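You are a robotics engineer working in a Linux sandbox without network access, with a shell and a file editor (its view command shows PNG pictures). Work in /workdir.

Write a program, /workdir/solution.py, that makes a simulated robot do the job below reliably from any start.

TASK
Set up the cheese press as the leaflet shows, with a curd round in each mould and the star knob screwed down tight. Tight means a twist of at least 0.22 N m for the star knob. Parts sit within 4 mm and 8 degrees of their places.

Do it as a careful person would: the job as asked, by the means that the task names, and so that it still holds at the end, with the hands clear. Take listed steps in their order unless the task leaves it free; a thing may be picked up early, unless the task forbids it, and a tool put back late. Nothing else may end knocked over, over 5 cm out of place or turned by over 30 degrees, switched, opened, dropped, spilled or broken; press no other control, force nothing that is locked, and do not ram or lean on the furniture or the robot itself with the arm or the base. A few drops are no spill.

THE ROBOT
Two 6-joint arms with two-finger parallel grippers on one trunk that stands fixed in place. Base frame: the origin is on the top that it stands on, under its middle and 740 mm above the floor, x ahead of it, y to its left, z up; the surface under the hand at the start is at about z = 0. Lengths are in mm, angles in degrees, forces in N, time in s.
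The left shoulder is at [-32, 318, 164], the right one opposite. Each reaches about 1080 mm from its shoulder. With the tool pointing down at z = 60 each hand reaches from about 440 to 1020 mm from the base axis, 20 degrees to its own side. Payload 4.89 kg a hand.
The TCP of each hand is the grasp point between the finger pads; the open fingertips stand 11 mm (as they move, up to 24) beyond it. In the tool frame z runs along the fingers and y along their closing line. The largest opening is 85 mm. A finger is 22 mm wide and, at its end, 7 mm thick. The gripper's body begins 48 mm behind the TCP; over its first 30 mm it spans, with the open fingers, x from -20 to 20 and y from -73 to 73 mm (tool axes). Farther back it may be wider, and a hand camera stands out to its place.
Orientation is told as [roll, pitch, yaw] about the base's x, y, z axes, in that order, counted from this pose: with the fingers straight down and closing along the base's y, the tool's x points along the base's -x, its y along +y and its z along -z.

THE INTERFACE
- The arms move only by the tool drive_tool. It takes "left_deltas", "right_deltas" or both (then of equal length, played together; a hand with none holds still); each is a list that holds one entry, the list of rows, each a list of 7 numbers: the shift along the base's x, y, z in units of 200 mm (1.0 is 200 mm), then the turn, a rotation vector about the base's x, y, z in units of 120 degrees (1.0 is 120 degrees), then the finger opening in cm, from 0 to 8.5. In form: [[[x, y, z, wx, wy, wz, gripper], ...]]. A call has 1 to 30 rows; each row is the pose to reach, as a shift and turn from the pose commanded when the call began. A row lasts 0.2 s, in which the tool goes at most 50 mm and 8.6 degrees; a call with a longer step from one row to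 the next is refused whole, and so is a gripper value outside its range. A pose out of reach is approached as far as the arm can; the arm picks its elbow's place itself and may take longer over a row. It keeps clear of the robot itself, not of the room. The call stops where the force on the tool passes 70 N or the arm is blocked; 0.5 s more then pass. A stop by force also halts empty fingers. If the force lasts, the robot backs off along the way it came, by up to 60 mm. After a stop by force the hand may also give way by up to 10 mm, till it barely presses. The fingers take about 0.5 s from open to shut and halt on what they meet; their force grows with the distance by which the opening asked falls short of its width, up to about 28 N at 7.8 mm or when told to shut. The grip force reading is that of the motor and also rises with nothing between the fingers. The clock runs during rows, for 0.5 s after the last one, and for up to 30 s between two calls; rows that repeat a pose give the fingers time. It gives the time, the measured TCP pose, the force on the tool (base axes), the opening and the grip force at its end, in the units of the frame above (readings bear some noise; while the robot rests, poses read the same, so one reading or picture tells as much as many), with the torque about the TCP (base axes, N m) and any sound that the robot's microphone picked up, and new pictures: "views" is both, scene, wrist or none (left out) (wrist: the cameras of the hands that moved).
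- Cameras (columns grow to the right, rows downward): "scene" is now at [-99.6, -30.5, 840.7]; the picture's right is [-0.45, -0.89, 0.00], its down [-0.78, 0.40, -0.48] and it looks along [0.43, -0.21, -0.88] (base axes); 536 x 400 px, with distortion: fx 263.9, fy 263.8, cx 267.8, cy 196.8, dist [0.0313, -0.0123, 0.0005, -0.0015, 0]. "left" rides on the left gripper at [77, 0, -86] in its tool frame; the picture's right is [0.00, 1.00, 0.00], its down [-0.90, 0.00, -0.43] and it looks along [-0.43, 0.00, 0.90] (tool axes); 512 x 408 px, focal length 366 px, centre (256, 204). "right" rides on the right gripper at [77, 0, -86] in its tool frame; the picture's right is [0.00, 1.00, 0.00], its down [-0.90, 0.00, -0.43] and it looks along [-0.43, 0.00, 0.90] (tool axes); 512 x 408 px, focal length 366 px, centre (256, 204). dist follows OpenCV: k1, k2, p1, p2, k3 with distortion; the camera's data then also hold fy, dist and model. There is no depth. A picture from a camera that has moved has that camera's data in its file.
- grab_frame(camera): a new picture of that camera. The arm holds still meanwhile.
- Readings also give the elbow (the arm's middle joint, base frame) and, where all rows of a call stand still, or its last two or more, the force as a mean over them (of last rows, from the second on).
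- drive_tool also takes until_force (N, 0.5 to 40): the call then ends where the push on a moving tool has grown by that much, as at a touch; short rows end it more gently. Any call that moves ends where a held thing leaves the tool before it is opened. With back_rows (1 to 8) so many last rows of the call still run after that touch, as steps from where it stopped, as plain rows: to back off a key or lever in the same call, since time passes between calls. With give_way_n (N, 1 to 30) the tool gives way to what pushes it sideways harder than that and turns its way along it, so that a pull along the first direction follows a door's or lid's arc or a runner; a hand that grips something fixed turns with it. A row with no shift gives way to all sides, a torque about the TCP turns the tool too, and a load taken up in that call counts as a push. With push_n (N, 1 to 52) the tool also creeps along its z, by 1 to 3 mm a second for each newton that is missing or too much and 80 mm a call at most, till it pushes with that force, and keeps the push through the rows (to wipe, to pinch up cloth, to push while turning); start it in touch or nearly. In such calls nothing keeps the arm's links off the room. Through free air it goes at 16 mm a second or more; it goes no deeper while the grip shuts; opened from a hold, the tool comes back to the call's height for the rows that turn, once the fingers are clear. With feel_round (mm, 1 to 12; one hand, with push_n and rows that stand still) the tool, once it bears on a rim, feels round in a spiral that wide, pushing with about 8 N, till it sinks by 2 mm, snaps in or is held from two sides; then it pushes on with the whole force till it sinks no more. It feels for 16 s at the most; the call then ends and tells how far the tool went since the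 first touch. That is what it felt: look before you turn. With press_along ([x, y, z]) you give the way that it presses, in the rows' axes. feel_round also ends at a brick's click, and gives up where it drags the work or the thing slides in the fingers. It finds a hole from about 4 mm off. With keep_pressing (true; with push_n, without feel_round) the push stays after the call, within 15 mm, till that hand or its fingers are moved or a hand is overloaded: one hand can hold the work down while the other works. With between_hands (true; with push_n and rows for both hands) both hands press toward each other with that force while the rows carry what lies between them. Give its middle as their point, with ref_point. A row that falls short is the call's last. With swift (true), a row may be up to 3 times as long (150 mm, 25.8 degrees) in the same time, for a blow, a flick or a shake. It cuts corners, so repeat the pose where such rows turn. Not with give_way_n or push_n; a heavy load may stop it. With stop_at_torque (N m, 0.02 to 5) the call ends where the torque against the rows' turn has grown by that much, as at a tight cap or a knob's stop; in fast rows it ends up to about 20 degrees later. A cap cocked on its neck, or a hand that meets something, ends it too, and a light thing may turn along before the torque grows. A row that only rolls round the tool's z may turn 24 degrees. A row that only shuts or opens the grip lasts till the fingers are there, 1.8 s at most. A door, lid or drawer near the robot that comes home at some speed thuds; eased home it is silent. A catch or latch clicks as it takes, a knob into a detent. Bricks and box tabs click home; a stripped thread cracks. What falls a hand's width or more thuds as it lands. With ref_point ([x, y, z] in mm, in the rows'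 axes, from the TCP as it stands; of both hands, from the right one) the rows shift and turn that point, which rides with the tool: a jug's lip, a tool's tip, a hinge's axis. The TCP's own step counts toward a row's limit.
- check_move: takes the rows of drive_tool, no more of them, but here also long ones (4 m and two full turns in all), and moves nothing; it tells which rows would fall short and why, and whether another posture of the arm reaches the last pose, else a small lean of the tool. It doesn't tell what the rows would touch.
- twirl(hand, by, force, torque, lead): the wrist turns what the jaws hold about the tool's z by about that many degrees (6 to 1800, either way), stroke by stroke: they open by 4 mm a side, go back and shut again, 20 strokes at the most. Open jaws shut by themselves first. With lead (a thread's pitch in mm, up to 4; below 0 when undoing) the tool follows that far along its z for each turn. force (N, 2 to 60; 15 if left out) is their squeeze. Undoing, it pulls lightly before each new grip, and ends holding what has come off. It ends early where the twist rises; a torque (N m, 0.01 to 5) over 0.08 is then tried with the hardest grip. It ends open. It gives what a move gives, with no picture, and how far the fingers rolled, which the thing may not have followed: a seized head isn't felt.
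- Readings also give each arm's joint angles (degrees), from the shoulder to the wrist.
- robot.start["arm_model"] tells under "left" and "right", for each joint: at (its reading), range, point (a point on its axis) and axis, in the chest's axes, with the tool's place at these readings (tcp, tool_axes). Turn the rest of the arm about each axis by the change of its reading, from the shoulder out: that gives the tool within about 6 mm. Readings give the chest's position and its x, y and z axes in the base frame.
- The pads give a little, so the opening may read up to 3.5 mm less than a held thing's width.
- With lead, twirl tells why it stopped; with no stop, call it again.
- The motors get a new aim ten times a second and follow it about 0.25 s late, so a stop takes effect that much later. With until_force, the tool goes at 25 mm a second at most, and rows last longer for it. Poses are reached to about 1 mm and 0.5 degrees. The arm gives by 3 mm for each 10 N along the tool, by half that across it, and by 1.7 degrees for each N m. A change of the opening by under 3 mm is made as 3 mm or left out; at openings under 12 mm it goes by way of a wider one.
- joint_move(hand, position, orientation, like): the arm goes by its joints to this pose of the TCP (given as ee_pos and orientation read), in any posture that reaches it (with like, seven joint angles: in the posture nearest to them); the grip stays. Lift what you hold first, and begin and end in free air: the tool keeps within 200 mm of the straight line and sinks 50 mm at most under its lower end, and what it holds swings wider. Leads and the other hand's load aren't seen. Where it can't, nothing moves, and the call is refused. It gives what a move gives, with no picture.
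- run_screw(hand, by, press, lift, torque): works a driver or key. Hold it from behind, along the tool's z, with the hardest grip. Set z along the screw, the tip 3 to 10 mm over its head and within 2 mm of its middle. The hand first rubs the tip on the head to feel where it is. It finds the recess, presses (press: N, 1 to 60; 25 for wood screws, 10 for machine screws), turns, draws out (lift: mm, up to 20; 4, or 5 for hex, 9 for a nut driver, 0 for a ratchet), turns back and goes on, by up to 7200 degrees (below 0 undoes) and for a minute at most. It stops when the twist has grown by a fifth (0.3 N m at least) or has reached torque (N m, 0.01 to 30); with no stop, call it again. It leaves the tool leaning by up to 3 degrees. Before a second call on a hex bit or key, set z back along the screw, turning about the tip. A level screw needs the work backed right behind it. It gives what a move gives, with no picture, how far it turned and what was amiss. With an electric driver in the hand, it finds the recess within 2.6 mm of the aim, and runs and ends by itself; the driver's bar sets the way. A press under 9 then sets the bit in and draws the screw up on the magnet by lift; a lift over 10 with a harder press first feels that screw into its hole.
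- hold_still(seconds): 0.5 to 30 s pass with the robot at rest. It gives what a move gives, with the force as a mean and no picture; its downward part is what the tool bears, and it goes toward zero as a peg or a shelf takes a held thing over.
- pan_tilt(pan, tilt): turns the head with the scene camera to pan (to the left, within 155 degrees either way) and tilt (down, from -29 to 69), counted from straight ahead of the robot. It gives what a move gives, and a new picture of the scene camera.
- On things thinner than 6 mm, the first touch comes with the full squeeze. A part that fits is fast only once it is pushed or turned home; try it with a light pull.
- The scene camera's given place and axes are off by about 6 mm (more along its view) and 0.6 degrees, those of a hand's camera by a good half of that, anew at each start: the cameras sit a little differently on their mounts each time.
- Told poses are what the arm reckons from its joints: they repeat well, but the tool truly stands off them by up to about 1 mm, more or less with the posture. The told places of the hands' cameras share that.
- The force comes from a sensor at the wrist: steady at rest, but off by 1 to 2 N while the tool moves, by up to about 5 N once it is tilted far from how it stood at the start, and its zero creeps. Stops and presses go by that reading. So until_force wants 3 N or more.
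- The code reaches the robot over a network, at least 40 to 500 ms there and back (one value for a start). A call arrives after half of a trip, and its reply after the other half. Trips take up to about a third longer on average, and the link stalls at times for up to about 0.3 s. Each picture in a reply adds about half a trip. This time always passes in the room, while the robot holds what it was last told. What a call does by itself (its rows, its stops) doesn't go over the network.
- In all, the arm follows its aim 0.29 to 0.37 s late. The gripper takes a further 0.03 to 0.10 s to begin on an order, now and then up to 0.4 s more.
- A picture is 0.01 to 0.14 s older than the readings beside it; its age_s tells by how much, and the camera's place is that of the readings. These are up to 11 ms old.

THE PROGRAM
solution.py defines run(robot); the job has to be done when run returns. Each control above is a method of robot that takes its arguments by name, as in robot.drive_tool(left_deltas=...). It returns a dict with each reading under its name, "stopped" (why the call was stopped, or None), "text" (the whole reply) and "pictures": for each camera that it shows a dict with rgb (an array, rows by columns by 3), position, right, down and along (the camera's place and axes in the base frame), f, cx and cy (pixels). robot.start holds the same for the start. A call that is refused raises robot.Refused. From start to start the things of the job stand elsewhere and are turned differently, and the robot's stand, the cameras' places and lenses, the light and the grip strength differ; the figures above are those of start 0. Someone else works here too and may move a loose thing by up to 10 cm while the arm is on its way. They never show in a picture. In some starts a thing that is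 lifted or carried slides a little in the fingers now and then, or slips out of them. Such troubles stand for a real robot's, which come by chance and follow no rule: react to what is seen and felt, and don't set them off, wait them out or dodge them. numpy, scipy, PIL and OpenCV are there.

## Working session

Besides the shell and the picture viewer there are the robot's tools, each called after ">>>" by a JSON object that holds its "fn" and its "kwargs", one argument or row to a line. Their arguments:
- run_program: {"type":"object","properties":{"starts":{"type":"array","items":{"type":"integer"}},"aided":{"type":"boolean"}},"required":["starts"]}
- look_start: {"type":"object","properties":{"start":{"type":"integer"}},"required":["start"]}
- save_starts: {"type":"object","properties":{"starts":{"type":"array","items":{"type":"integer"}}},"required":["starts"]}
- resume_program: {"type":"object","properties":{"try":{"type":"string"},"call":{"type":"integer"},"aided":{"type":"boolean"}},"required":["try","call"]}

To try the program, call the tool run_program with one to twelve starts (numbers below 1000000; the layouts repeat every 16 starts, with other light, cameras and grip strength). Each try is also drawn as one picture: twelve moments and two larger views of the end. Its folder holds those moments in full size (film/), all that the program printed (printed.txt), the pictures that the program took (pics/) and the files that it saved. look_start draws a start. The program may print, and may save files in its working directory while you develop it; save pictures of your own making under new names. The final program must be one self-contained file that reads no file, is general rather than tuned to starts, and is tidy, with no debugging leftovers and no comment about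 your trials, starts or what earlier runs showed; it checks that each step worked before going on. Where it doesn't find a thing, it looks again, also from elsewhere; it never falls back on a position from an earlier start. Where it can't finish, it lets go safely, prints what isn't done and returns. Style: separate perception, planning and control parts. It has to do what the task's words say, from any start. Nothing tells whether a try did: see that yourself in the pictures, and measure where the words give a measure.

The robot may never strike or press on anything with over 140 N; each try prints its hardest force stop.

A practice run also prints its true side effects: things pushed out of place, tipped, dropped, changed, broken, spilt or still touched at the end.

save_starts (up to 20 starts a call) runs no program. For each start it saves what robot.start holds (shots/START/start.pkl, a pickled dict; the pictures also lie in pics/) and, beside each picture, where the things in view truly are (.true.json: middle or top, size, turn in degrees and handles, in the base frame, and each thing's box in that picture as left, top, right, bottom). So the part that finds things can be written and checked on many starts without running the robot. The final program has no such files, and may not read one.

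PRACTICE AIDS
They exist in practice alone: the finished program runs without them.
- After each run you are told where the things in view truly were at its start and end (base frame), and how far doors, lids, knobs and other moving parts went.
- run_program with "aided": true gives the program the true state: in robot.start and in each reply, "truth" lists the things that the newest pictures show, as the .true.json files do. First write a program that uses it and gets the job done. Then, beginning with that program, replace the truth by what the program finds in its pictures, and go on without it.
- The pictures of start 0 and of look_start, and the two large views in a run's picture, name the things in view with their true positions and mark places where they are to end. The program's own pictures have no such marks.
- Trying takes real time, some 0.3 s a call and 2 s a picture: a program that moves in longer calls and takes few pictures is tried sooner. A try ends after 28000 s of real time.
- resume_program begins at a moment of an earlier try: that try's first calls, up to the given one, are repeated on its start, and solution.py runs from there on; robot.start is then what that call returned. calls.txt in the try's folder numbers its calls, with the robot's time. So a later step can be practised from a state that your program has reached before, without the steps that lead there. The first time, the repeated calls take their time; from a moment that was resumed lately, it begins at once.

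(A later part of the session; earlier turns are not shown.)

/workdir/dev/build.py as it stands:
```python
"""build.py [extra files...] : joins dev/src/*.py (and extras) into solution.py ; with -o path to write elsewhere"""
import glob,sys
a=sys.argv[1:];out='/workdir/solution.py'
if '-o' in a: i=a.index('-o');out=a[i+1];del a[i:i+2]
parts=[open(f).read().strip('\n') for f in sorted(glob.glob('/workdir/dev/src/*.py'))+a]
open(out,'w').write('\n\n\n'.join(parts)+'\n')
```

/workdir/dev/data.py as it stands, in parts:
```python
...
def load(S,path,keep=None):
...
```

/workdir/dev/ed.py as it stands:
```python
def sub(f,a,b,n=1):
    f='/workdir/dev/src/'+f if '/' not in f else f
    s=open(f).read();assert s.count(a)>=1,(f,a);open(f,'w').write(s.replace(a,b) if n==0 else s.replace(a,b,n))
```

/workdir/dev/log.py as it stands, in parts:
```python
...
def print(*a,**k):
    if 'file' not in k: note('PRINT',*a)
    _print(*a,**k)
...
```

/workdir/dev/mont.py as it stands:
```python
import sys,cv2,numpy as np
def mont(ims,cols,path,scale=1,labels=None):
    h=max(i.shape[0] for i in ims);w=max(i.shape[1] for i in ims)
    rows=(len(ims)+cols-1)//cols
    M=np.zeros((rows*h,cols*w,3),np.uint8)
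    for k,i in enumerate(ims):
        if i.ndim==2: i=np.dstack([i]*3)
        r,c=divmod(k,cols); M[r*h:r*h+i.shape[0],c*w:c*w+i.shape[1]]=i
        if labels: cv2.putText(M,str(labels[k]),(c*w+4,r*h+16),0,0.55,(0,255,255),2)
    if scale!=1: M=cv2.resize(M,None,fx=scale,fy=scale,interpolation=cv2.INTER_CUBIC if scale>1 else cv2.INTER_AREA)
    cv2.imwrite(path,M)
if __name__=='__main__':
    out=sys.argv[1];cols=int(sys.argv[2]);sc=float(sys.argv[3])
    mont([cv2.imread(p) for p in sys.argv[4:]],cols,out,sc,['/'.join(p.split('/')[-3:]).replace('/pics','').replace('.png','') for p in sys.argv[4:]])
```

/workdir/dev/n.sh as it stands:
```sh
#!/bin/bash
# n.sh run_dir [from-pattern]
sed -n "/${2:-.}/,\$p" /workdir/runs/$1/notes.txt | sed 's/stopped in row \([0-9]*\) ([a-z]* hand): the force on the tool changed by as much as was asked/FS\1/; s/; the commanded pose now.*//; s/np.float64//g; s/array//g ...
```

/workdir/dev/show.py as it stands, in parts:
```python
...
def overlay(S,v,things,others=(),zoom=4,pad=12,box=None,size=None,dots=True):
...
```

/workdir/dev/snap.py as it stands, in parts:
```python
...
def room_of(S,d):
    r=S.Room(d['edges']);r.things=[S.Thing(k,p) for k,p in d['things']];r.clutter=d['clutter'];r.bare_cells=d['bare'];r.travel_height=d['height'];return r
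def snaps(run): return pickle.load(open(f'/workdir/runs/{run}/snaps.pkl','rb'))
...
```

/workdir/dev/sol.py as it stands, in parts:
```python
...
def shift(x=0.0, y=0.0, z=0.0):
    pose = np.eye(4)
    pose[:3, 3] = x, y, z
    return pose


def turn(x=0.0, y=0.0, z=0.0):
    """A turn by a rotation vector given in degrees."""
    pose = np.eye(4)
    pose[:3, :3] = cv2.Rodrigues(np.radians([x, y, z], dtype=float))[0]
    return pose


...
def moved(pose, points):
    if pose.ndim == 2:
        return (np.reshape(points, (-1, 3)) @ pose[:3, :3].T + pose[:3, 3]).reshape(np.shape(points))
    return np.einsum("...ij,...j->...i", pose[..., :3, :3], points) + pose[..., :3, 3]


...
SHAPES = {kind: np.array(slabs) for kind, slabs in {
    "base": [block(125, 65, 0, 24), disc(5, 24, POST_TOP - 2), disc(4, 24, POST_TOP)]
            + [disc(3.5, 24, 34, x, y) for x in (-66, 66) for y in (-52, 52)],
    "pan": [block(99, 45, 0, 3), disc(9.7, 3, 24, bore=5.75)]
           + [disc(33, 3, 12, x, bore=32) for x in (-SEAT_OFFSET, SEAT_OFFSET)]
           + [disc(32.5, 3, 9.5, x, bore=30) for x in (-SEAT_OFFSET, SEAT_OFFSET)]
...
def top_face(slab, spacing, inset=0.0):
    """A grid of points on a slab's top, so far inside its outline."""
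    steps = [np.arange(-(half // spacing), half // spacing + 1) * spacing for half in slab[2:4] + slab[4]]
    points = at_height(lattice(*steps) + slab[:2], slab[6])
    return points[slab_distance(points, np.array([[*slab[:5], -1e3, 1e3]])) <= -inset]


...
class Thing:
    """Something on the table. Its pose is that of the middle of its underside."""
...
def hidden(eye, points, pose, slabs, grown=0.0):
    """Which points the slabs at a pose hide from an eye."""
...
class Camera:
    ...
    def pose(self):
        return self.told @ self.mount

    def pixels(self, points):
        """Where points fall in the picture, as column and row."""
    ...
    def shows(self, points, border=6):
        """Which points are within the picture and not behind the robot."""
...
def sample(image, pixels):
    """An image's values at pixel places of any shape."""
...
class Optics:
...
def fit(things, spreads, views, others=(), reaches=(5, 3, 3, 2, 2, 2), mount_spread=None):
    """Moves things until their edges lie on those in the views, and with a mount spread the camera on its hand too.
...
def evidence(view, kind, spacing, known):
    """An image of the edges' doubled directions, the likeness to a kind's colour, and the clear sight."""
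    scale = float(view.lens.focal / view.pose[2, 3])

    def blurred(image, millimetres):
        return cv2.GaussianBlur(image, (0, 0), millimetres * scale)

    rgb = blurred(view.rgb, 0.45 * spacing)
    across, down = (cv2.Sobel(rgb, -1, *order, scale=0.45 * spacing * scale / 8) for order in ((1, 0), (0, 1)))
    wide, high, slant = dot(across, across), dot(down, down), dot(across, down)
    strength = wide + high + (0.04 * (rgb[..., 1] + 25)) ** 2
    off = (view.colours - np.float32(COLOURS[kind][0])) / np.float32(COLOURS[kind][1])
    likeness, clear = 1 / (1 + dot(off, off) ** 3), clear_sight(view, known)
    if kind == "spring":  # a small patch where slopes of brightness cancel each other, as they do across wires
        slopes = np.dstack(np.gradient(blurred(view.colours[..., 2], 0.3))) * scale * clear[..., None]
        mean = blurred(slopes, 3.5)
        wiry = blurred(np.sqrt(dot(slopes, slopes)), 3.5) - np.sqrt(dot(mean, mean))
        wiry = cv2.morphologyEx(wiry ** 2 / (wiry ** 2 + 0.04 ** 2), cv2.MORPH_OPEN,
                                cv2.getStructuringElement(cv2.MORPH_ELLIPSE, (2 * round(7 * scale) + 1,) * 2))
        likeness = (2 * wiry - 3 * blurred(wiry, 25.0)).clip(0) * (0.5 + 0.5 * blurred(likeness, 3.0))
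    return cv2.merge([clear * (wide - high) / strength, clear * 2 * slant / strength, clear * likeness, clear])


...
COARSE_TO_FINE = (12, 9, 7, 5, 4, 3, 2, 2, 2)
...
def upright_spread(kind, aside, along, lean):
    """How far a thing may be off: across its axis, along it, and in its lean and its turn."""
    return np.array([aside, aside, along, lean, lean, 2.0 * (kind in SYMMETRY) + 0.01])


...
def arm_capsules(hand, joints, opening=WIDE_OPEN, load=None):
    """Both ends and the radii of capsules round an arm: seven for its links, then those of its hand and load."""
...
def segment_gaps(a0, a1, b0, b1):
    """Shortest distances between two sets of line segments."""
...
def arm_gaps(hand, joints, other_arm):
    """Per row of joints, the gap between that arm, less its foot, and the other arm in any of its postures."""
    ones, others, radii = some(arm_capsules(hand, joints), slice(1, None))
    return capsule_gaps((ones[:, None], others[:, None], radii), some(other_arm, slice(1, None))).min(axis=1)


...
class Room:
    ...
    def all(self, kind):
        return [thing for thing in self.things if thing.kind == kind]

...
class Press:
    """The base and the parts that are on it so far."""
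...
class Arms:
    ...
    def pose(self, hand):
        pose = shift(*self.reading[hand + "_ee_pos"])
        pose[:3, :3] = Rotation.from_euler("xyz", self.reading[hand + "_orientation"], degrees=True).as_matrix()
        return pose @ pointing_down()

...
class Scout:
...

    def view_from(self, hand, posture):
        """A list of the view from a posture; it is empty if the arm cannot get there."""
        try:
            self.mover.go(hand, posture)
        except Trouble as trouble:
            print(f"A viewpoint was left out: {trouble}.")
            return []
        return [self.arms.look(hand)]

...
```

```bash
cd /workdir/dev; for s in 0 1 3 4 10; do echo "== $s"; ./n.sh 019_start$s "STEP spring" 200 | grep -v "hardest press" | sed '/STEP washer/,$d'; done
```

```text
== 0
249@530 STEP spring
249@530 plan spring right 0 0 19 57
251@532 locate spring [(0.82)]
251@532 hover spring 2.0 [361.7 -216.6 -0. ] 0.0
254@538 down 0.7 [0.6 0. -0.3]
255@540 grip {} z 32.1 F [1.4, 0.0, 0.8] T [-0.02, 0.16, 0.01] w 19.1 21.1 
257@542 held [0.72, 0.74] 2 0.74 [-4.2 1.2 1.9] [-0.8 -4.9 -0. ] 19.1
259@544 held [0.83, 0.68] 2 0.83 [-1.1 0.2 -0.1] [0. -0. 0.] 19.1
259@544 guides [0.8] [([-0.1, 0.7, 0.4])]
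262@547 held [0.8, 0.76] 2 0.8 [-0.2 0.2 -0. ] [0. -0. 0.] 19.1
264@550 lowered 43.5 8.1
265@560 feel_round {'feel_round': 4.0, 'push_n': 8.0, 'press_along': [0, 0, -1]} z 160.5 F [0.0, -0.5, 1.9] T [0.0, 0.03, 0.01] w 18.7 21.4 stopped in row 1 (right hand): it sank and bears again, or i
265@560 text: ['the right tool went since the first touch: [2.5, 1.3, -52.9]', 'stopped in row 1 (right hand): it sank and bears again, or is held from two sides; the commanded pose is now the measure
265@560 lowered 43.5 -45.0
265@560 lowered 10.0 -11.5
265@560 lowered 0.0 -1.5
266@561 grip {} z 160.4 F [0.7, 0.2, 0.8] T [-0.05, 0.06, 0.03] w 29.3 0.0 
268@563 placed 0.81 [0.2 1.2 -0.1] [0.3 -0.5 -0. ]
== 1
320@650 STEP spring
320@650 plan spring left 0 0 30 54
320@650 rest right [16. -5. 40. 35. 90. 41.8] -82
323@659 locate spring [(0.3), (0.61), (0.28), (0.49)]
323@659 hover spring 13.2 [437.9 -115.4 -0.1] 0.0
323@659 plan spring left 0 0 30 60
325@662 locate spring [(0.75)]
325@662 hover spring 1.5 [437.5 -114. -0.2] 0.0
328@667 down 0.67 [0.2 0.4 -0.2]
329@669 grip {} z 32.5 F [-0.2, -0.9, 0.5] T [0.15, -0.02, 0.0] w 19.2 18.0 
331@671 held [0.72, 0.68] 2 0.72 [-0.4 0.5 0. ] [-0. -0. 0.] 19.2
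333@674 held [0.74, 0.72] 2 0.74 [0.2 0.8 0. ] [-0. -0. -0.] 19.2
333@674 guides [0.8] [([1.6, 0.4, 0.2])]
336@676 held [0.75, 0.7] 2 0.75 [0.1 0.1 0. ] [-0. -0. -0.] 19.2
338@680 lowered 43.5 -0.5
339@682 lowered 10.0 0.2
340@685 lowered 0.0 0.1
341@686 grip {} z 161.1 F [0.1, -0.1, 0.5] T [0.02, 0.02, 0.0] w 29.6 0.0 
343@688 placed 0.76 [0.5 -0.2 -0.2] [0. -0.3 0. ]
== 3
251@580 STEP spring
251@580 plan spring left -45 0 2 5
253@585 locate spring [(0.64), (0.78), (0.33), (0.59)]
253@585 hover spring 6.1 [388. -437.8 9.6] 90.0
253@585 plan spring left -45 0 3 14
255@587 locate spring [(0.72)]
255@587 hover spring 0.5 [388.1 -438. 9.5] 90.0
258@594 down 0.7 [-0.3 -0.3 -0.4]
259@596 grip {} z 26.4 F [-0.9, 1.3, -0.2] T [-0.1, -0.1, 0.06] w 19.5 27.8 
261@598 held [0.82, 0.75] 2 0.82 [-1.2 0.6 1. ] [-0. -0. 0.] 19.5
261@598 rest right [-144. -5. 40. 35. 90. 115.6] 24
264@605 held [0.67, 0.71] 2 0.71 [-2. -0.1 1.7] [-1.5 -4.9 1.5] 19.5
264@605 guides [0.7] [([-0.3, -1.4, -0.4])]
267@608 held [0.79, 0.71] 2 0.79 [-1.1 -0.8 0.9] [-0. 0. 0.] 19.5
269@612 lowered 43.5 11.0
270@622 feel_round {'feel_round': 4.0, 'push_n': 8.0, 'press_along': [0, 0, -1]} z 161.2 F [0.1, -0.3, 3.1] T [0.01, 0.1, 0.11] w 19.5 27.3 stopped in row 1 (left hand): it sank and bears again, or is
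270@622 text: ['the left tool went since the first touch: [3.8, 2.4, -52.7]', 'stopped in row 1 (left hand): it sank and bears again, or is held from two sides; the commanded pose is now the measured 
270@622 lowered 43.5 -42.1
270@622 lowered 10.0 -8.6
271@624 lowered 0.0 1.4
272@626 grip {} z 161.2 F [-0.5, -0.3, 1.2] T [-0.05, 0.08, 0.07] w 29.6 0.1 
274@628 placed 0.72 [0.6 0.4 -0.2] [-0.1 0. 0. ]
== 4
254@524 STEP spring
254@524 plan spring left 0 0 30 54
254@524 rest right [0. -5. 40. 35. 90. -120.] -83
257@534 locate spring [(0.34), (0.51), (0.27), (0.37)]
257@534 hover spring 8.2 [424.9 -159. -0.1] 0.0
257@534 plan spring left 0 0 30 61
259@536 locate spring [(0.56), (0.52), (0.27), (0.25)]
259@536 hover spring 0.6 [424.7 -159.5 -0.2] 0.0
262@542 down 0.65 [-0.1 0.2 -0.2]
263@544 grip {} z 31.9 F [-0.6, 0.5, 0.2] T [-0.04, -0.07, 0.03] w 19.6 16.4 
265@546 held [0.62, 0.64] 2 0.64 [-1.9 -1.8 -1.3] [2.7 -4.4 0. ] 19.6
267@549 held [0.7, 0.56] 2 0.7 [0.1 -0.2 -0. ] [0. -0. 0.] 19.6
267@549 guides [0.8] [([1.5, 0.6, 0.6])]
270@551 held [0.63, 0.58] 2 0.63 [0.2 -0.3 -0. ] [0. 0. 0.] 19.6
272@555 lowered 43.5 9.0
273@560 feel_round {'feel_round': 4.0, 'push_n': 8.0, 'press_along': [0, 0, -1]} z 159.8 F [-0.5, 0.3, 0.6] T [0.0, -0.05, 0.04] w 19.1 21.4 stopped in row 1 (left hand): it sank and bears again, or i
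273@560 text: ['the left tool went since the first touch: [0.3, 0.5, -6.4]', 'stopped in row 1 (left hand): it sank and bears again, or is held from two sides; the commanded pose is now the measured o
273@560 lowered 43.5 -44.1
273@560 lowered 10.0 -10.6
274@562 lowered 0.0 -0.6
275@563 grip {} z 158.4 F [-0.4, 0.3, -0.4] T [-0.03, -0.05, 0.03] w 29.7 0.1 
277@564 placed 0.61 [-0.7 0.2 -0.5] [0.3 -0.6 0. ]
== 10
246@446 STEP spring
246@446 plan spring right -30 0 11 32
248@451 locate spring [(0.84)]
248@451 hover spring 2.7 [74.4 -23. -0. ] 0.0
251@456 down 0.79 [-2.3 1.9 -0.7]
251@456 PRINT Trying again: the spring is not between the fingers.
252@458 plan spring right -30 0 11 34
254@460 locate spring [(0.85)]
254@460 hover spring 0.2 [74.7 -22.9 -0. ] 0.0
257@466 down 0.78 [-2.2 1.7 -0.6]
258@468 grip {} z 34.5 F [0.8, -0.9, 1.3] T [0.06, 0.03, 0.0] w 19.6 45.1 
260@470 held [0.82, 0.79] 2 0.82 [-0.9 0. 0.5] [0. 0. -0.] 19.6
262@472 held [0.82, 0.75] 2 0.82 [-0. -0.4 0. ] [-0. 0. 0.] 19.6
262@472 guides [0.8] [([-0.3, -0.4, -0.2])]
265@474 held [0.81, 0.76] 2 0.81 [0.2 -0.2 -0.1] [-0. 0. 0.] 19.6
267@478 lowered 43.5 0.0
268@480 lowered 10.0 0.1
269@482 lowered 0.0 1.0
270@484 grip {} z 163.2 F [0.5, -0.6, 1.3] T [0.01, 0.02, 0.07] w 29.5 0.1 
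272@485 placed 0.87 [0.1 -0.3 -0.3] [0.1 -0.1 0. ]
```

```bash
cd /workdir/dev; export OMP_NUM_THREADS=1 OPENBLAS_NUM_THREADS=1; cat > tmp.py <<'E'
import sol as S,numpy as np,cv2,data,show,sys
from mont import mont
ims=[]
for run,ns in (('019_start0',(254,257,262)),('019_start3',(255,258,267)),('019_start4',(262,270,277))):
  for v in data.load(S,f'/workdir/runs/{run}/log.pkl',lambda l:l['n'] in ns):
    T=[S.Thing(k,p) for k,p in v.log['things']]
    L=[S.Thing(k,v.tool@p) for h,(k,p) in v.log['load'].items() if h==v.cam]
    C=[t for t in T+L if t.kind=='spring'] or [S.Thing('spring',S.shift(271.7,-294.3,128.5))];t=C[0]
    ims.append(show.overlay(S,v,[t],T+L,size=440,pad=15,dots=False))
mont(ims,3,'../view/a.png',1.0)
E
python3 tmp.py
```

```text
(no output)
```

View /workdir/view/a.png

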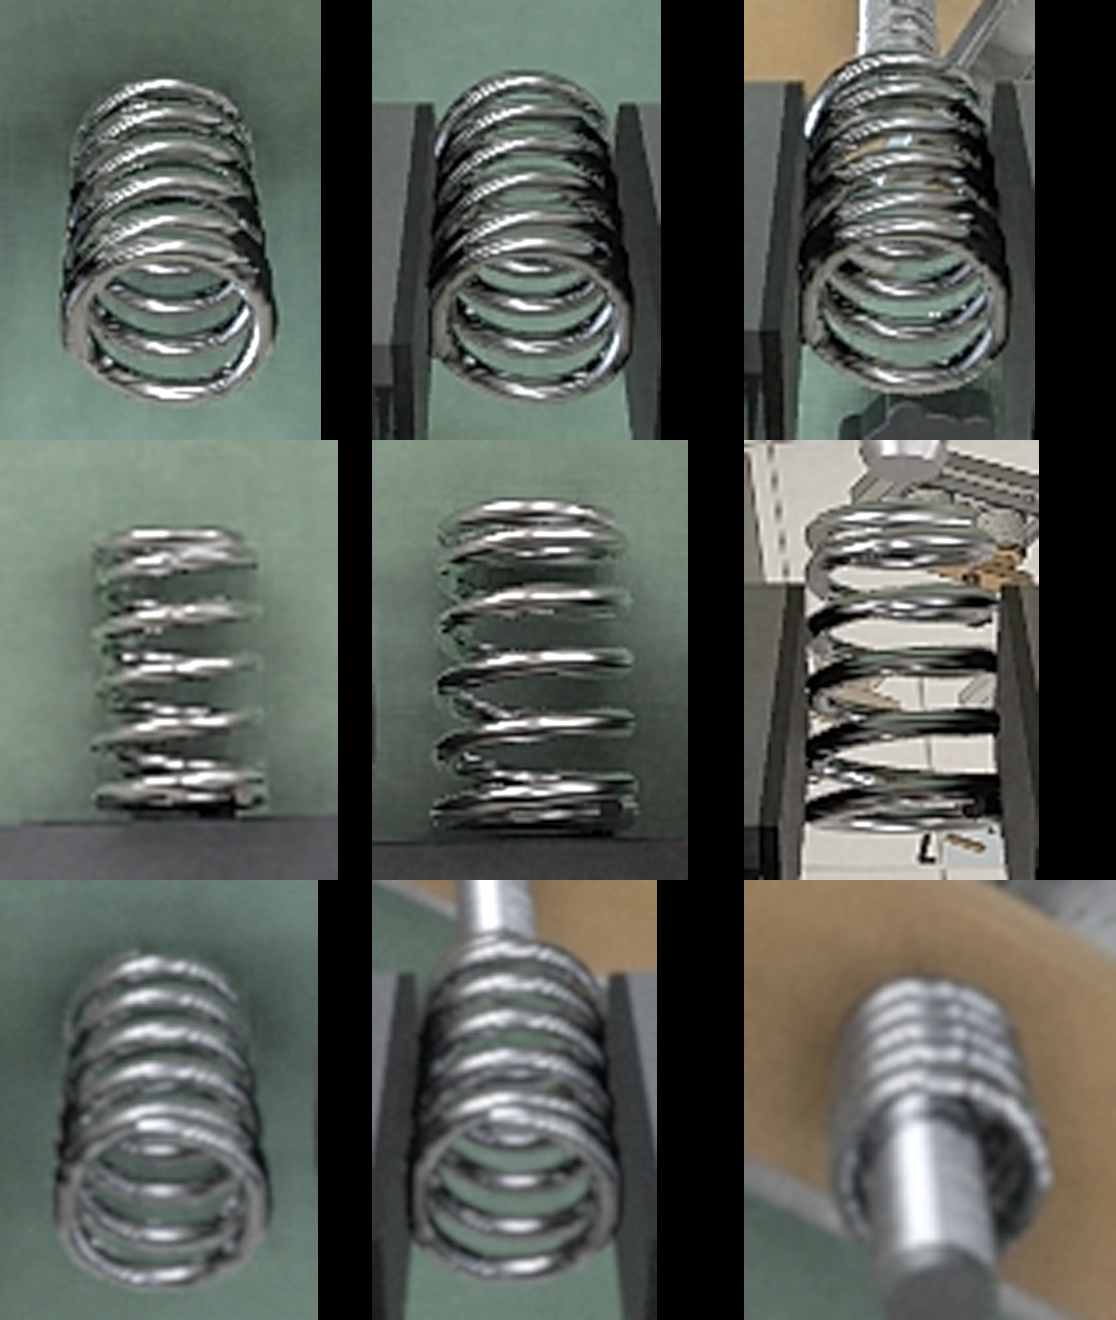

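```bash
cd /workdir/dev; export OMP_NUM_THREADS=1 OPENBLAS_NUM_THREADS=1; cat ed.py; python3 - <<'E'
from ed import sub
sub('14_search.py',"""(0.5 + 0.5 * blurred(likeness, 3.0))
""","""(0.5 + 0.5 * blurred(likeness, 3.0))
        strength = strength / (0.01 + np.minimum(1.5 * cv2.erode(likeness, np.ones((round(3 * scale) | 1,) * 2)), 1))
""")
E
python3 build.py -o sol.py; python3 t11.py
```

```text
def sub(f,a,b,n=1):
    f='/workdir/dev/src/'+f if '/' not in f else f
    s=open(f).read();assert s.count(a)>=1,(f,a);open(f,'w').write(s.replace(a,b) if n==0 else s.replace(a,b,n))
013_start11 0 ALL (0.29, array([ 3.2,  3.2, -0.5]), np.False_) 445:0.44/6 482:0.08/9 502:0.21/7 449:0.52/5 514:0.19/14X 465:0.27/4 429:0.27/4 369:0.40/4 446:0.26/4 367:0.28/2 358:0.25/2 442:0.14/2 367:0.21/4 424:0.12/3 348:0.48/1 379:0.14/3 347:0.22/3 352:0.16/2 208:0.48/2 204:0.33/5
013_start13 0 ALL (0.2, array([ 0.7, -1.8, -0.5]), np.False_) 530:0.10/5 508:0.16/1 460:0.19/4 462:0.28/2 483:0.17/1 575:0.11/21X 575:0.10/12X
013_start2 0 ALL (0.41, array([ 3.2,  0.7, -0.5]), np.False_) 477:0.09/11X 446:0.29/1 434:0.56/1 432:0.61/3 447:0.11/8 392:0.20/1 461:0.12/13X 378:0.14/4 383:0.15/4 470:0.09/11X 401:0.16/9X 454:0.13/6 401:0.15/3 393:0.21/2
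013_start4 0 ALL (0.2, array([-4.3,  5.7, -0.5]), np.False_) 453:0.20/7 472:0.18/11 394:0.18/8X 464:0.16/3X 383:0.19/3
013_start5 0 ALL (0.19, array([-1.8,  0.7, -0.5]), np.False_) 462:0.19/5 496:0.11/1 500:0.10/8X 462:0.34/2 351:0.27/1 437:0.31/3 364:0.34/1 427:0.26/3 425:0.18/3 363:0.23/1 434:0.25/3
013_start8 0 ALL (0.3, array([ 5.7, -4.3, -0.5]), np.False_) 447:0.33/4 433:0.35/7 478:0.18/5 389:0.28/1 464:0.17/3 389:0.17/8 379:0.14/12X 461:0.15/2 388:0.16/4 449:0.15/12X 376:0.16/12X 453:0.15/13X
019_start0 0 ALL (0.33, array([-4.3,  0.7, -0.5]), np.False_) 432:0.45/4 475:0.26/4 455:0.24/2 347:0.29/1 432:0.18/1 358:0.34/3 420:0.19/1 341:0.31/2 420:0.25/1 357:0.25/5X 431:0.20/8 393:0.26/2 391:0.19/1 374:0.28/4 358:0.20/1 342:0.20/1 219:0.25/1 342:0.22/1 206:0.28/1
019_start1 0 ALL (0.19, array([ 5.7,  0.7, -0.5]), np.False_) 452:0.22/6 479:0.17/5 475:0.15/13X 496:0.18/2X 426:0.23/6 417:0.22/3 488:0.18/3X 390:0.24/1 243:0.37/1 450:0.22/4X 279:0.23/7X 435:0.36/1 445:0.42/2 434:0.48/14 440:0.29/16 203:0.39/16 115:0.34/14 195:0.30/14 195:0.35/14
019_start10 0 ALL (0.32, array([-1.8, -1.8, -0.5]), np.False_) 442:0.41/3 492:0.21/4 452:0.27/4 377:0.31/3 368:0.34/1 376:0.30/3 456:0.28/2 383:0.39/2 490:0.19/9X 418:0.31/3X 389:0.46/2 417:0.30/3X 390:0.29/9X 394:0.36/5 376:0.37/2 365:0.40/2 221:0.36/13X 220:0.33/13X
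019_start14 90 ALL (0.24, array([10.7,  3.2,  0.7]), np.True_) 469:0.24/12 452:0.30/7 439:0.31/11 539:0.20/3 539:0.18/6 297:0.32/19 439:0.21/3 466:0.20/3 257:0.24/2 447:0.29/8 500:0.23/11
019_start3 90 ALL (0.27, array([-4.3,  5.7,  0.7]), np.True_) 465:0.29/7 452:0.25/7 459:0.21/7 419:0.35/2 493:0.16/2 415:0.20/5 429:0.25/7 503:0.19/3 428:0.38/2 484:0.24/9 414:0.37/1 218:0.28/3 232:0.39/3
019_start4 0 ALL (0.14, array([-9.3,  3.2, -0.5]), np.False_) 458:0.16/10 472:0.17/10 383:0.22/3 465:0.18/3X 443:0.07/3 393:0.17/7X 463:0.12/5 369:0.19/1 469:0.12/12X 407:0.15/9X 411:0.19/9X 408:0.19/1 235:0.27/1 194:0.24/3 196:0.26/3 124:0.32/8X
```

```bash
cd /workdir/dev; export OMP_NUM_THREADS=1 OPENBLAS_NUM_THREADS=1; python3 - <<'E'
from ed import sub
sub('14_search.py',"""        strength = strength / (0.01 + np.minimum(1.5 * cv2.erode(likeness, np.ones((round(3 * scale) | 1,) * 2)), 1))
""","")
import pickle
p=pickle.load(open('../runs/008_start8/probe.pkl','rb'));print(type(p),len(p));print(str(p[0])[:600] if isinstance(p,list) else list(p)[:5])
E
cat probe.py | head -30; grep -h "out of reach" ../runs/019_*/notes.txt | cut -c1-210 | grep -v "joint 6" | head -20;  ./n.sh 019_start1 "STEP curd" 200 | grep -v "hardest press" | sed '/STEP follower/,$d' | head -60
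```

```text
<class 'list'> 240
{'h': 'right', 'T0': array([[-1.66533454e-16, -1.00000000e+00, -2.14985339e-16,
         2.00000000e+02],
       [-1.00000000e+00,  1.66533454e-16, -8.26710962e-17,
        -1.50000000e+02],
       [ 8.26710962e-17,  2.14985339e-16, -1.00000000e+00,
         3.30000000e+02],
       [ 0.00000000e+00,  0.00000000e+00,  0.00000000e+00,
         1.00000000e+00]]), 'T': array([[ 2.81063196e-01, -9.59287058e-01, -2.77816528e-02,
        -8.34497254e+00],
       [-9.54634856e-01, -2.82432895e-01,  9.43607508e-02,
         3.50463696e+01],
       [-9.83654996e-02,  0.00000000e+00, -9.95150355e-01,
   
import sys,pickle,re;sys.path.insert(0,'/workdir')
from solution import *
import collections
D=pickle.load(open('/workdir/runs/008_start8/probe.pkl','rb'))
def along(d,s):
    w=turn_between(d['T0'],d['T']);A=turn(*(w*s))@d['T0'];A[:3,3]=d['T0'][:3,3]*(1-s)+d['T'][:3,3]*s;return A
def pairs(h,q,qo):
    a0,a1,r=arm_capsules(h,q);b0,b1,rb=arm_capsules(OTHER[h],qo)
    res=[]
    for nm,(c0,c1,rc),I,J in [('own',(a0[0],a1[0],r),range(6,13),range(3)),('mast',(MAST[:,:3],MAST[:,3:6],MAST[:,6]),range(1,13),range(len(MAST))),('oth',(b0[0],b1[0],rb),range(1,13),range(13))]:
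        for i in I:
            for j in J: res.append((float(segment_gaps(a0[0,i],a1[0,i],c0[j],c1[j])-r[i]-rc[j]),nm,i,j))
    return sorted(res)
if __name__=='__main__':
  print(collections.Counter(re.sub(r'[-\d.]+','N',d['text'])[:110] for d in D))
  G=collections.defaultdict(list)
  for d in D:
    m=re.search(r'row 1: (.*?); short by ([\d.]+) mm',d['text'])
    L=np.linalg.norm(d['T'][:3,3]-d['T0'][:3,3])
    if m:
        q=joint_angles(d['h'],along(d,1-float(m[2])/L))
        if np.isnan(q).any(): G['nan '+m[1][-12:]].append(0);continue
        p=pairs(d['h'],q,d['qo'])[0];G[(m[1][-14:],)+p[1:]].append(round(p[0]))
    else:
        best=(999,)
        for s in np.linspace(0,1,12):
            q=joint_angles(d['h'],along(d,s))
            if not np.isnan(q).any(): best=min(best,pairs(d['h'],q,d['qo'])[0])
        if best[0]<40: G[('ok',)+best[1:]].append(round(best[0]))
  for k in sorted(G,key=str): print(k,sorted(G[k]))
13@28       text: ['left hand out of reach, approached as far as the arm can: row 6 (row 6: the arm would meet the other arm; short by 7.0 mm and 1.0 degrees)']
14@29       text: ['left hand out of reach, approached as far as the arm can: row 1 (row 1: the arm would meet the other arm; short by 6.0 mm and 1.0 degrees)']
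15@30       text: ['left hand out of reach, approached as far as the arm can: row 1 (row 1: the arm would meet the other arm; short by 7.0 mm and 1.0 degrees)']
185@403       text: ['left hand out of reach, approached as far as the arm can: row 5 (row 5: joint 3 at its end (1 is at the shoulder); short by 6.0 mm and 0.0 degrees)']
186@404       text: ['left hand out of reach, approached as far as the arm can: row 1 (row 1: joint 3 at its end (1 is at the shoulder); short by 4.0 mm and 0.0 degrees)']
145@355 STEP curd
145@355 plan curd right 0 -1 12 58
145@355 rest left [0. -5. 40. 35. 90. 47.4] -83
148@366 locate curd [(0.82)]
148@366 hover curd 3.5 [391.1 -616.2 3.1] 9.0
151@372 down 0.77 [0.1 -0.4 0.6]
152@374 grip {} z 58.7 F [1.5, 0.3, -0.3] T [-0.04, 0.2, 0.01] w 42.0 6.1 stopped in row 1 (right hand): the held thing left the tool; the commanded pose is now the measured one 
153@375 play {} z 107.3 F [0.8, 0.0, 0.5] T [-0.04, 0.08, 0.0] w 40.5 0.1 stopped in row 3 (right hand): the held thing left the tool; the commanded pose is now the measured one 
153@375 PRINT Trying again: the right arm was stopped: stopped in row 3 (right hand): the held thing left the tool; the commanded pose is now the measured one.
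155@377 held [0.12, 0.04] 16 0.12 [1.3 0.2 0. ] [-0. -0. -0.] 40.5
155@377 PRINT Trying again: the curd has slipped out of the fingers.
156@377 placed 0.0 [0. 0. 0.] [0. 0. 0.]
162@385 find 150.0 right 3 []
162@385 plan curd right 0 -1 10 62
164@389 locate curd [(0.6), (0.75)]
164@389 hover curd 4.3 [299.1 -606.2 2.8] 10.3
167@395 down 0.8 [-0.1 -0.3 1.4]
168@397 grip {} z 59.1 F [0.2, 0.1, 4.0] T [-0.01, 0.11, 0.04] w 40.0 5.1 
170@398 held [0.71, 0.71] 2 0.71 [-0.2 -0.1 -0.1] [0.1 -0. -0. ] 39.6
172@404 held [0.41, 0.66] 2 0.66 [-1.2 0.7 6.2] [-0.4 -0.8 -0. ] 39.6
172@404 guides [0.9] [([-1. , 0.1, 0.2])]
175@410 held [0.8, 0.7] 2 0.8 [-0.1 -0.1 0. ] [-0. 0. -0.] 39.6
177@414 lowered 43.5 -0.0
178@416 lowered 29.0 -0.0
179@418 lowered 19.0 -0.4
180@419 grip {} z 112.9 F [0.3, 0.7, 1.1] T [-0.13, 0.03, 0.0] w 57.6 0.0 
182@422 placed 0.65 [-1.3 -0.1 -0.1] [0.2 -0. -0. ]
182@422 STEP curd
182@422 plan curd right 0 1 8 43
184@426 locate curd [(0.59), (0.53)]
184@426 hover curd 8.9 [399.3 -614.8 -0.8] 9.2
184@426 plan curd right 0 1 2 41
186@430 locate curd [(0.68), (0.8)]
186@430 hover curd 7.8 [396.2 -620.3 -2.4] 2.0
186@430 plan curd right 0 1 3 47
188@432 locate curd [(0.79)]
188@432 hover curd 1.7 [396.9 -621.3 -3.1] 0.9
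191@437 down 0.75 [-0.4 0. 1.7]
192@440 grip {} z 53.4 F [1.4, 0.9, 0.6] T [-0.15, 0.18, 0.0] w 42.0 2.6 stopped in row 1 (right hand): the held thing left the tool; the commanded pose is now the measured one 
194@442 held [0.52, 0.54] 16 0.54 [-0.7 -0.5 -1.8] [0.9 -0.2 0. ] 41.7
194@442 PRINT Trying again: the curd sits badly in the fingers.
195@442 held [0.64, 0.54] 2 0.64 [-0.1 0.1 0. ] [-0. 0. 0.] 41.7
195@442 PRINT Trying again: the curd sits badly in the fingers.
196@442 held [0.65, 0.54] 2 0.65 [0.1 0. 0. ] [-0. 0. 0.] 41.7
196@442 PRINT Trying again: the curd sits badly in the fingers.
198@447 held [0.68, 0.64] 2 0.68 [0.7 -0.7 -0. ] [-0. 0. 0.] 41.7
202@456 grip {} z 53.0 F [0.9, -0.7, 0.6] T [0.09, 0.12, 0.01] w 56.8 0.1 
204@458 placed 0.0 [0. 0. 0.] [0. 0. 0.]
204@458 plan curd right 0 1 30 73
206@460 locate curd [(0.67), (0.65)]
206@460 hover curd 1.1 [169.2 -70.6 -0.4] 0.0
209@466 down 0.64 [1.1 0.4 -1. ]
210@467 grip {} z 56.5 F [2.0, -0.2, 2.4] T [-0.06, 0.17, 0.0] w 42.0 2.7 
212@469 held [0.64, 0.61] 2 0.64 [0. -0.1 0. ] [-0. 0. -0.] 41.7
214@472 held [0.63, 0.65] 2 0.65 [0.6 0.3 0.8] [-0.8 1.2 -0. ] 41.7
214@472 guides [0.9] [([-1. , -0.3, -0.1])]
217@478 held [0.76, 0.65] 2 0.76 [0.3 0.3 0. ] [0. 0. -0.] 41.7
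219@482 lowered 43.5 -0.1
220@484 lowered 29.0 -0.1
221@486 lowered 19.0 0.1
```

```bash
cd /workdir/dev; python3 - <<'E'
import pickle,collections,re
p=pickle.load(open('../runs/008_start8/probe.pkl','rb'));print(p[0].keys())
for k,v in collections.Counter(re.sub(r'[-\d.]+','N',d['text'])[:260] for d in p).most_common(12): print(v,k)
E
grep -h "slipped" ../runs/019_*/notes.txt ../runs/013_*/notes.txt | wc -l; grep -h "left the tool" ../runs/019_*/notes.txt ../runs/013_*/notes.txt | grep -v PRINT | cut -c1-130; sed -n 180,190p ../runs/019_start14/calls.txt;  ./n.sh 019_start14 "^18[0-4]@" 200 | grep -v "hardest press" | head -20
```

```text
dict_keys(['h', 'T0', 'T', 'q0', 'qo', 'text', 'g'])
115 right hand would fall short: row N (row N: the arm would meet the robot's body; short by N mm and N degrees; no clear posture reaches the last pose from here)
45 right hand would fall short: row N (row N: the arm would meet the robot's body; short by N mm and N degrees; no clear posture reaches the last pose from here; it does with the tool turned by [N, N, N] degrees about the base axes)
34 left hand would fall short: row N (row N: the arm would meet the other arm; short by N mm and N degrees; no clear posture reaches the last pose from here)
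21 every row is in reach
15 left hand would fall short: row N (row N: the arm would meet the other arm; short by N mm and N degrees; no clear posture reaches the last pose from here; it does with the tool turned by [N, N, N] degrees about the base axes)
8 right hand would fall short: row N (row N: joint N at its end (N is at the shoulder); short by N mm and N degrees; no clear posture reaches the last pose from here)
2 right hand would fall short: row N (row N: the arm can't take that pose from this posture; short by N mm and N degrees; no clear posture reaches the last pose from here)
6
152@374        grip {} z 58.7 F [1.5, 0.3, -0.3] T [-0.04, 0.2, 0.01] w 42.0 6.1 stopped in row 1 (right hand): the held thing lef
153@375        play {} z 107.3 F [0.8, 0.0, 0.5] T [-0.04, 0.08, 0.0] w 40.5 0.1 stopped in row 3 (right hand): the held thing lef
192@440        grip {} z 53.4 F [1.4, 0.9, 0.6] T [-0.15, 0.18, 0.0] w 42.0 2.6 stopped in row 1 (right hand): the held thing left
273@568        play {} z 163.5 F [0.8, -0.2, 0.1] T [-0.03, 0.14, -0.02] w 23.6 0.1 stopped in row 5 (right hand): the held thing 
290@592        play {} z 124.9 F [0.0, 0.0, -0.1] T [-0.02, 0.02, -0.04] w 23.6 0.0 stopped in row 6 (right hand): the held thing 
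146@333        play {} z 146.4 F [0.3, 0.5, -0.8] T [-0.05, 0.05, -0.01] w 41.2 0.0 stopped in row 6 (right hand): the held thing 
101@249        play {} z 145.9 F [-0.5, -0.1, -0.6] T [0.03, -0.05, 0.01] w 50.4 0.1 stopped in row 6 (left hand): the held thing 
287@587        play {} z 109.3 F [-0.3, 0.5, -0.3] T [-0.1, -0.04, 0.02] w 17.7 0.0 stopped in row 6 (right hand): the held thing 
150@394        play {} z 260.4 F [0.2, 0.1, -0.7] T [0.01, 0.04, 0.01] w 44.9 1.0 stopped in row 1 (right hand): the held thing le
180 394.0 s grab_frame
181 395.2 s drive_tool
182 399.6 s drive_tool
183 399.8 s grab_frame
184 401.0 s drive_tool
185 402.8 s drive_tool
186 403.7 s drive_tool
187 403.9 s grab_frame
188 407.8 s drive_tool
189 408.0 s grab_frame
190 409.1 s drive_tool
180@394 locate curd [(0.83)]
180@394 hover curd 5.2 [203.3 -434. 2.6] 9.8
183@400 down 0.8 [-0.2 0. 0.6]
184@401 grip {} z 61.5 F [-0.3, 0.0, 2.7] T [0.03, 0.07, 0.01] w 41.6 3.9 
185@403 text: ['left hand out of reach, approached as far as the arm can: row 5 (row 5: joint 3 at its end (1 is at the shoulder); short by 6.0 mm and 0.0 degrees)']
185@403 PRINT Trying again: the left arm fell short.
186@404 text: ['left hand out of reach, approached as far as the arm can: row 1 (row 1: joint 3 at its end (1 is at the shoulder); short by 4.0 mm and 0.0 degrees)']
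187@404 held [0.68, 0.62] 2 0.68 [-0.1 0.4 0.1] [0. -0. -0.] 41.6
189@408 held [0.63, 0.54] 2 0.63 [-0.4 0.1 0.1] [0. -0. -0.] 41.6
189@408 guides [0.9] [([-0.2, 0.2, -0.1])]
192@414 held [0.71, 0.66] 2 0.71 [0.4 0.1 -0.1] [0. 0. -0.] 41.6
194@418 lowered 43.5 -0.4
195@420 lowered 29.0 0.4
196@422 lowered 19.0 0.1
197@423 grip {} z 109.2 F [-0.7, -0.4, 0.2] T [0.06, -0.11, 0.0] w 57.2 0.0 
199@425 placed 0.47 [0.4 0.8 0.2] [0.1 0.1 -0. ]
199@425 STEP follower
199@425 plan follower left 0 -1 30 71
201@429 locate follower [(0.78)]
201@429 hover follower 1.1 [423.7 -190.8 0.5] 0.0
```

```bash
cd /workdir/dev; export OMP_NUM_THREADS=1 OPENBLAS_NUM_THREADS=1; python3 build.py -o sol.py; cat > t12.py <<'E'
"""confirm scores with the part present and absent"""
import sol as S, numpy as np, snap, data, sys, collections
S.note=lambda *a:None
np.set_printoptions(precision=2,suppress=True,linewidth=200)
R=collections.defaultdict(list)
def score(kind,seat,v,things):
    parts=[S.Thing(kind,seat@S.turn(z=y)) for y in (range(0,60,10) if kind=='knob' else (0,))]
    sh=[S.fit([p],[S.upright_spread(kind,2.,.7,.5)],[v],things,S.COARSE_TO_FINE[2:])[0] for p in parts]
    p=parts[np.argmax(sh)];return round(float(max(sh)),2),round(float(np.linalg.norm((p.pose-seat)[:3,3])),1)
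for r in sys.argv[1:]:
    sn=snap.snaps(r);V={v.log['n']:v for v in data.load(S,f'/workdir/runs/{r}/log.pkl',lambda l:l['tag']=='confirm')}
    keys=sorted(sn)
    for a,b in zip(keys,keys[1:]):
        new=[k for k in sn[b]['parts'] if k not in sn[a]['parts']]
        if not new: continue
        kind,side=new[0];room=snap.room_of(S,sn[a]);press=S.Press();press.base=room.all('base')[0];press.parts={k:room.things[i] for k,i in sn[a]['parts'].items()}
        seat=press.seat(kind,side);things=[press.base]+list(press.parts.values())
        if a in V: R[kind,'absent'].append(score(kind,seat,V[a],things))
        if b in V: R[kind,'there'].append(score(kind,seat,V[b],things))
for k in sorted(R): print(k,sorted(R[k]))
S2=S
print(S.arm_gaps('left',np.array([[89.3,28.1,54.1,60.1,100.9,-25.3]]),S.arm_capsules('right',np.array([-93.5,-14.9,103.8,88.9,89.9,-93.5]))))
a=S.arm_capsules('left',np.array([89.3,28.1,54.1,60.1,100.9,-25.3]));b=S.arm_capsules('right',np.array([-93.5,-14.9,103.8,88.9,89.9,-93.5]))
g=S.segment_gaps(a[0][0][:,None],a[1][0][:,None],b[0][0],b[1][0])-a[2][:,None]-b[2];print(np.argwhere(g<90),g[g<90])
E
python3 t12.py 019_start{0,1,3,4,10,14}
```

```text
('bar', 'absent') [(0.26, 0.2), (0.3, 1.3), (0.3, 1.5), (0.34, 0.5), (0.37, 0.9), (0.41, 1.3)]
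('bar', 'there') [(0.86, 2.0), (0.86, 2.2), (0.87, 2.1), (0.88, 1.3), (0.89, 1.3), (0.9, 1.0)]
('curd', 'absent') [(0.33, 1.8), (0.39, 0.9), (0.4, 1.6), (0.4, 1.7), (0.42, 1.2), (0.45, 0.4), (0.52, 0.5), (0.52, 1.6), (0.53, 0.6), (0.53, 1.1), (0.54, 0.5), (0.54, 0.7)]
('curd', 'there') [(0.45, 1.2), (0.47, 0.7), (0.53, 0.7), (0.55, 1.4), (0.61, 0.9), (0.66, 2.4), (0.71, 1.0), (0.71, 1.2), (0.73, 0.8), (0.75, 0.9), (0.75, 1.6), (0.76, 1.5)]
('follower', 'absent') [(0.0, 0.0), (0.4, 1.2), (0.41, 0.4), (0.41, 1.9), (0.42, 1.2), (0.5, 1.4), (0.51, 1.8), (0.57, 0.3), (0.57, 2.1), (0.6, 2.7), (0.69, 1.9), (0.77, 0.7)]
('follower', 'there') [(0.64, 0.4), (0.68, 0.9), (0.68, 1.4), (0.69, 0.7), (0.71, 0.8), (0.72, 0.5), (0.72, 0.8), (0.76, 0.8), (0.76, 0.9), (0.76, 1.0), (0.77, 1.1), (0.79, 1.2)]
('mould', 'absent') [(0.2, 0.5), (0.23, 0.7), (0.26, 2.1), (0.28, 1.9), (0.31, 1.0), (0.33, 1.0), (0.33, 1.6), (0.35, 0.9), (0.4, 0.5), (0.4, 1.3), (0.44, 0.3), (0.47, 1.7)]
('mould', 'there') [(0.6, 0.7), (0.89, 0.9), (0.93, 0.4), (0.93, 0.8), (0.93, 1.1), (0.93, 1.2), (0.94, 0.4), (0.94, 0.8), (0.94, 3.0), (0.95, 0.5), (0.95, 1.9), (0.95, 2.0)]
('pan', 'there') [(0.7, 0.9), (0.83, 0.9), (0.89, 1.3), (0.9, 1.0), (0.9, 1.2), (0.92, 1.1)]
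('spring', 'absent') [(0.21, 0.8), (0.22, 0.6), (0.26, 1.1), (0.27, 0.7), (0.29, 1.5)]
('spring', 'there') [(0.63, 0.8), (0.72, 1.6), (0.76, 0.8), (0.76, 1.2), (0.85, 0.8)]
('washer', 'absent') [(0.23, 1.1), (0.33, 0.5), (0.36, 1.2), (0.43, 0.3), (0.47, 0.5)]
('washer', 'there') [(0.86, 0.7), (0.88, 0.2), (0.88, 0.8), (0.9, 1.7), (0.93, 0.7)]
[46.89]
[[4 3]
 [4 4]
 [5 3]
 [5 4]
 [6 3]
 [6 4]
 [7 3]
 [7 4]] [50.83 64.44 46.89 62.96 66.99 65.63 67.94 66.54]
```

```bash
cd /workdir/dev; export OMP_NUM_THREADS=1 OPENBLAS_NUM_THREADS=1; cat > t13.py <<'E'
"""colours with the part present and absent"""
import sol as S, numpy as np, snap, data, sys, collections, show
from mont import mont
S.note=lambda *a:None
np.set_printoptions(precision=2,suppress=True,linewidth=200)
R=collections.defaultdict(list);I=collections.defaultdict(list)
def colour(t,v,things):
    P=S.moved(t.pose,np.vstack([S.top_face(s,2.,2.) for s in S.SHAPES[t.kind]]))+0.3*S.UP
    ok=v.shows(P)
    for o in things+[t]: ok&=~S.hidden(v.pose[:3,3],P,o.pose,S.SHAPES[o.kind],0. if o is t else 1.)
    c=S.sample(v.colours,v.pixels(P[ok])) if ok.any() else np.zeros((1,3))
    return np.r_[np.median(c,0),np.subtract(*np.percentile(c[:,2],[90,10])),ok.sum()]
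for r in sys.argv[1:]:
    sn=snap.snaps(r);V={v.log['n']:v for v in data.load(S,f'/workdir/runs/{r}/log.pkl',lambda l:l['tag'] in('confirm','view_from')) if v.tag=='confirm'}
    keys=sorted(sn)
    for a,b in zip(keys,keys[1:]):
        new=[k for k in sn[b]['parts'] if k not in sn[a]['parts']]
        if not new or new[0][0] not in('curd','follower'): continue
        kind,side=new[0];room=snap.room_of(S,sn[a]);press=S.Press();press.base=room.all('base')[0];press.parts={k:room.things[i] for k,i in sn[a]['parts'].items()}
        t=S.Thing(kind,press.seat(kind,side));things=[press.base]+list(press.parts.values())
        for w,n in(('absent',a),('there',b)):
            if n in V:
                R[kind,w].append(colour(t,V[n],things))
                if kind=='curd': I[w].append(show.overlay(S,V[n],[press.parts['mould',side]],things,size=190,pad=3,dots=False))
for k in sorted(R): print(k);print(np.array(R[k]).T)
mont(I['absent']+I['there'],6,'../view/a.png')
E
python3 t13.py 019_start{0,1,3,4,10,14}
```

```text
('curd', 'absent')
[[  0.2    0.2    0.19   0.18   0.19   0.19   0.19   0.19   0.21   0.19   0.19   0.18]
 [  0.1    0.09   0.11   0.12   0.1    0.11   0.1    0.1    0.08   0.1    0.1    0.11]
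 [ -0.39  -0.51  -0.29  -0.38  -0.34  -0.26  -0.33  -0.46  -0.99  -0.46  -0.41  -0.44]
 [  0.24   0.7    0.17   0.74   0.17   0.18   0.16   0.87   0.57   0.36   0.42   0.35]
 [304.   202.   305.   161.   305.   211.   297.   119.   162.   224.   305.   286.  ]]
('curd', 'there')
[[  0.21   0.21   0.22   0.22   0.21   0.21   0.22   0.22   0.21   0.21   0.22   0.21]
 [  0.04   0.04   0.03   0.03   0.03   0.03   0.03   0.03   0.04   0.04   0.04   0.04]
 [  0.38   0.42   0.38   0.37   0.43   0.35   0.44   0.43   0.43   0.43   0.33   0.46]
 [  0.12   0.09   0.14   0.12   0.1    0.1    0.12   0.12   0.17   0.11   0.15   0.09]
 [305.   304.   305.   303.   305.   304.   305.   305.   304.   305.   304.   304.  ]]
('follower', 'absent')
[[  0.21   0.21   0.23   0.     0.21   0.21   0.22   0.22   0.22   0.21   0.21   0.22]
 [  0.04   0.05   0.03   0.     0.04   0.04   0.02   0.03   0.02   0.04   0.04   0.03]
 [  0.37   0.28   0.31   0.     0.31   0.41   0.33   0.44  -0.05   0.5    0.36   0.43]
 [  1.09   1.05   0.93   0.     0.48   0.96   0.98   1.03   1.12   0.98   1.02   1.09]
 [301.   136.   236.     0.   176.   175.   145.   137.    57.    51.   276.   294.  ]]
('follower', 'there')
[[  0.4    0.39   0.42   0.4    0.41   0.4    0.41   0.41   0.4    0.39   0.4    0.4 ]
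 [ -0.17  -0.16  -0.19  -0.16  -0.19  -0.17  -0.18  -0.18  -0.16  -0.15  -0.18  -0.18]
 [ -0.28  -0.1   -0.23  -0.14  -0.09  -0.17  -0.05  -0.15  -0.23  -0.16  -0.28  -0.31]
 [  0.54   0.66   0.46   0.41   0.41   0.37   0.46   0.38   0.45   0.5    0.55   0.49]
 [297.   295.   296.   294.   295.   293.   297.   294.   295.   298.   293.   293.  ]]
```

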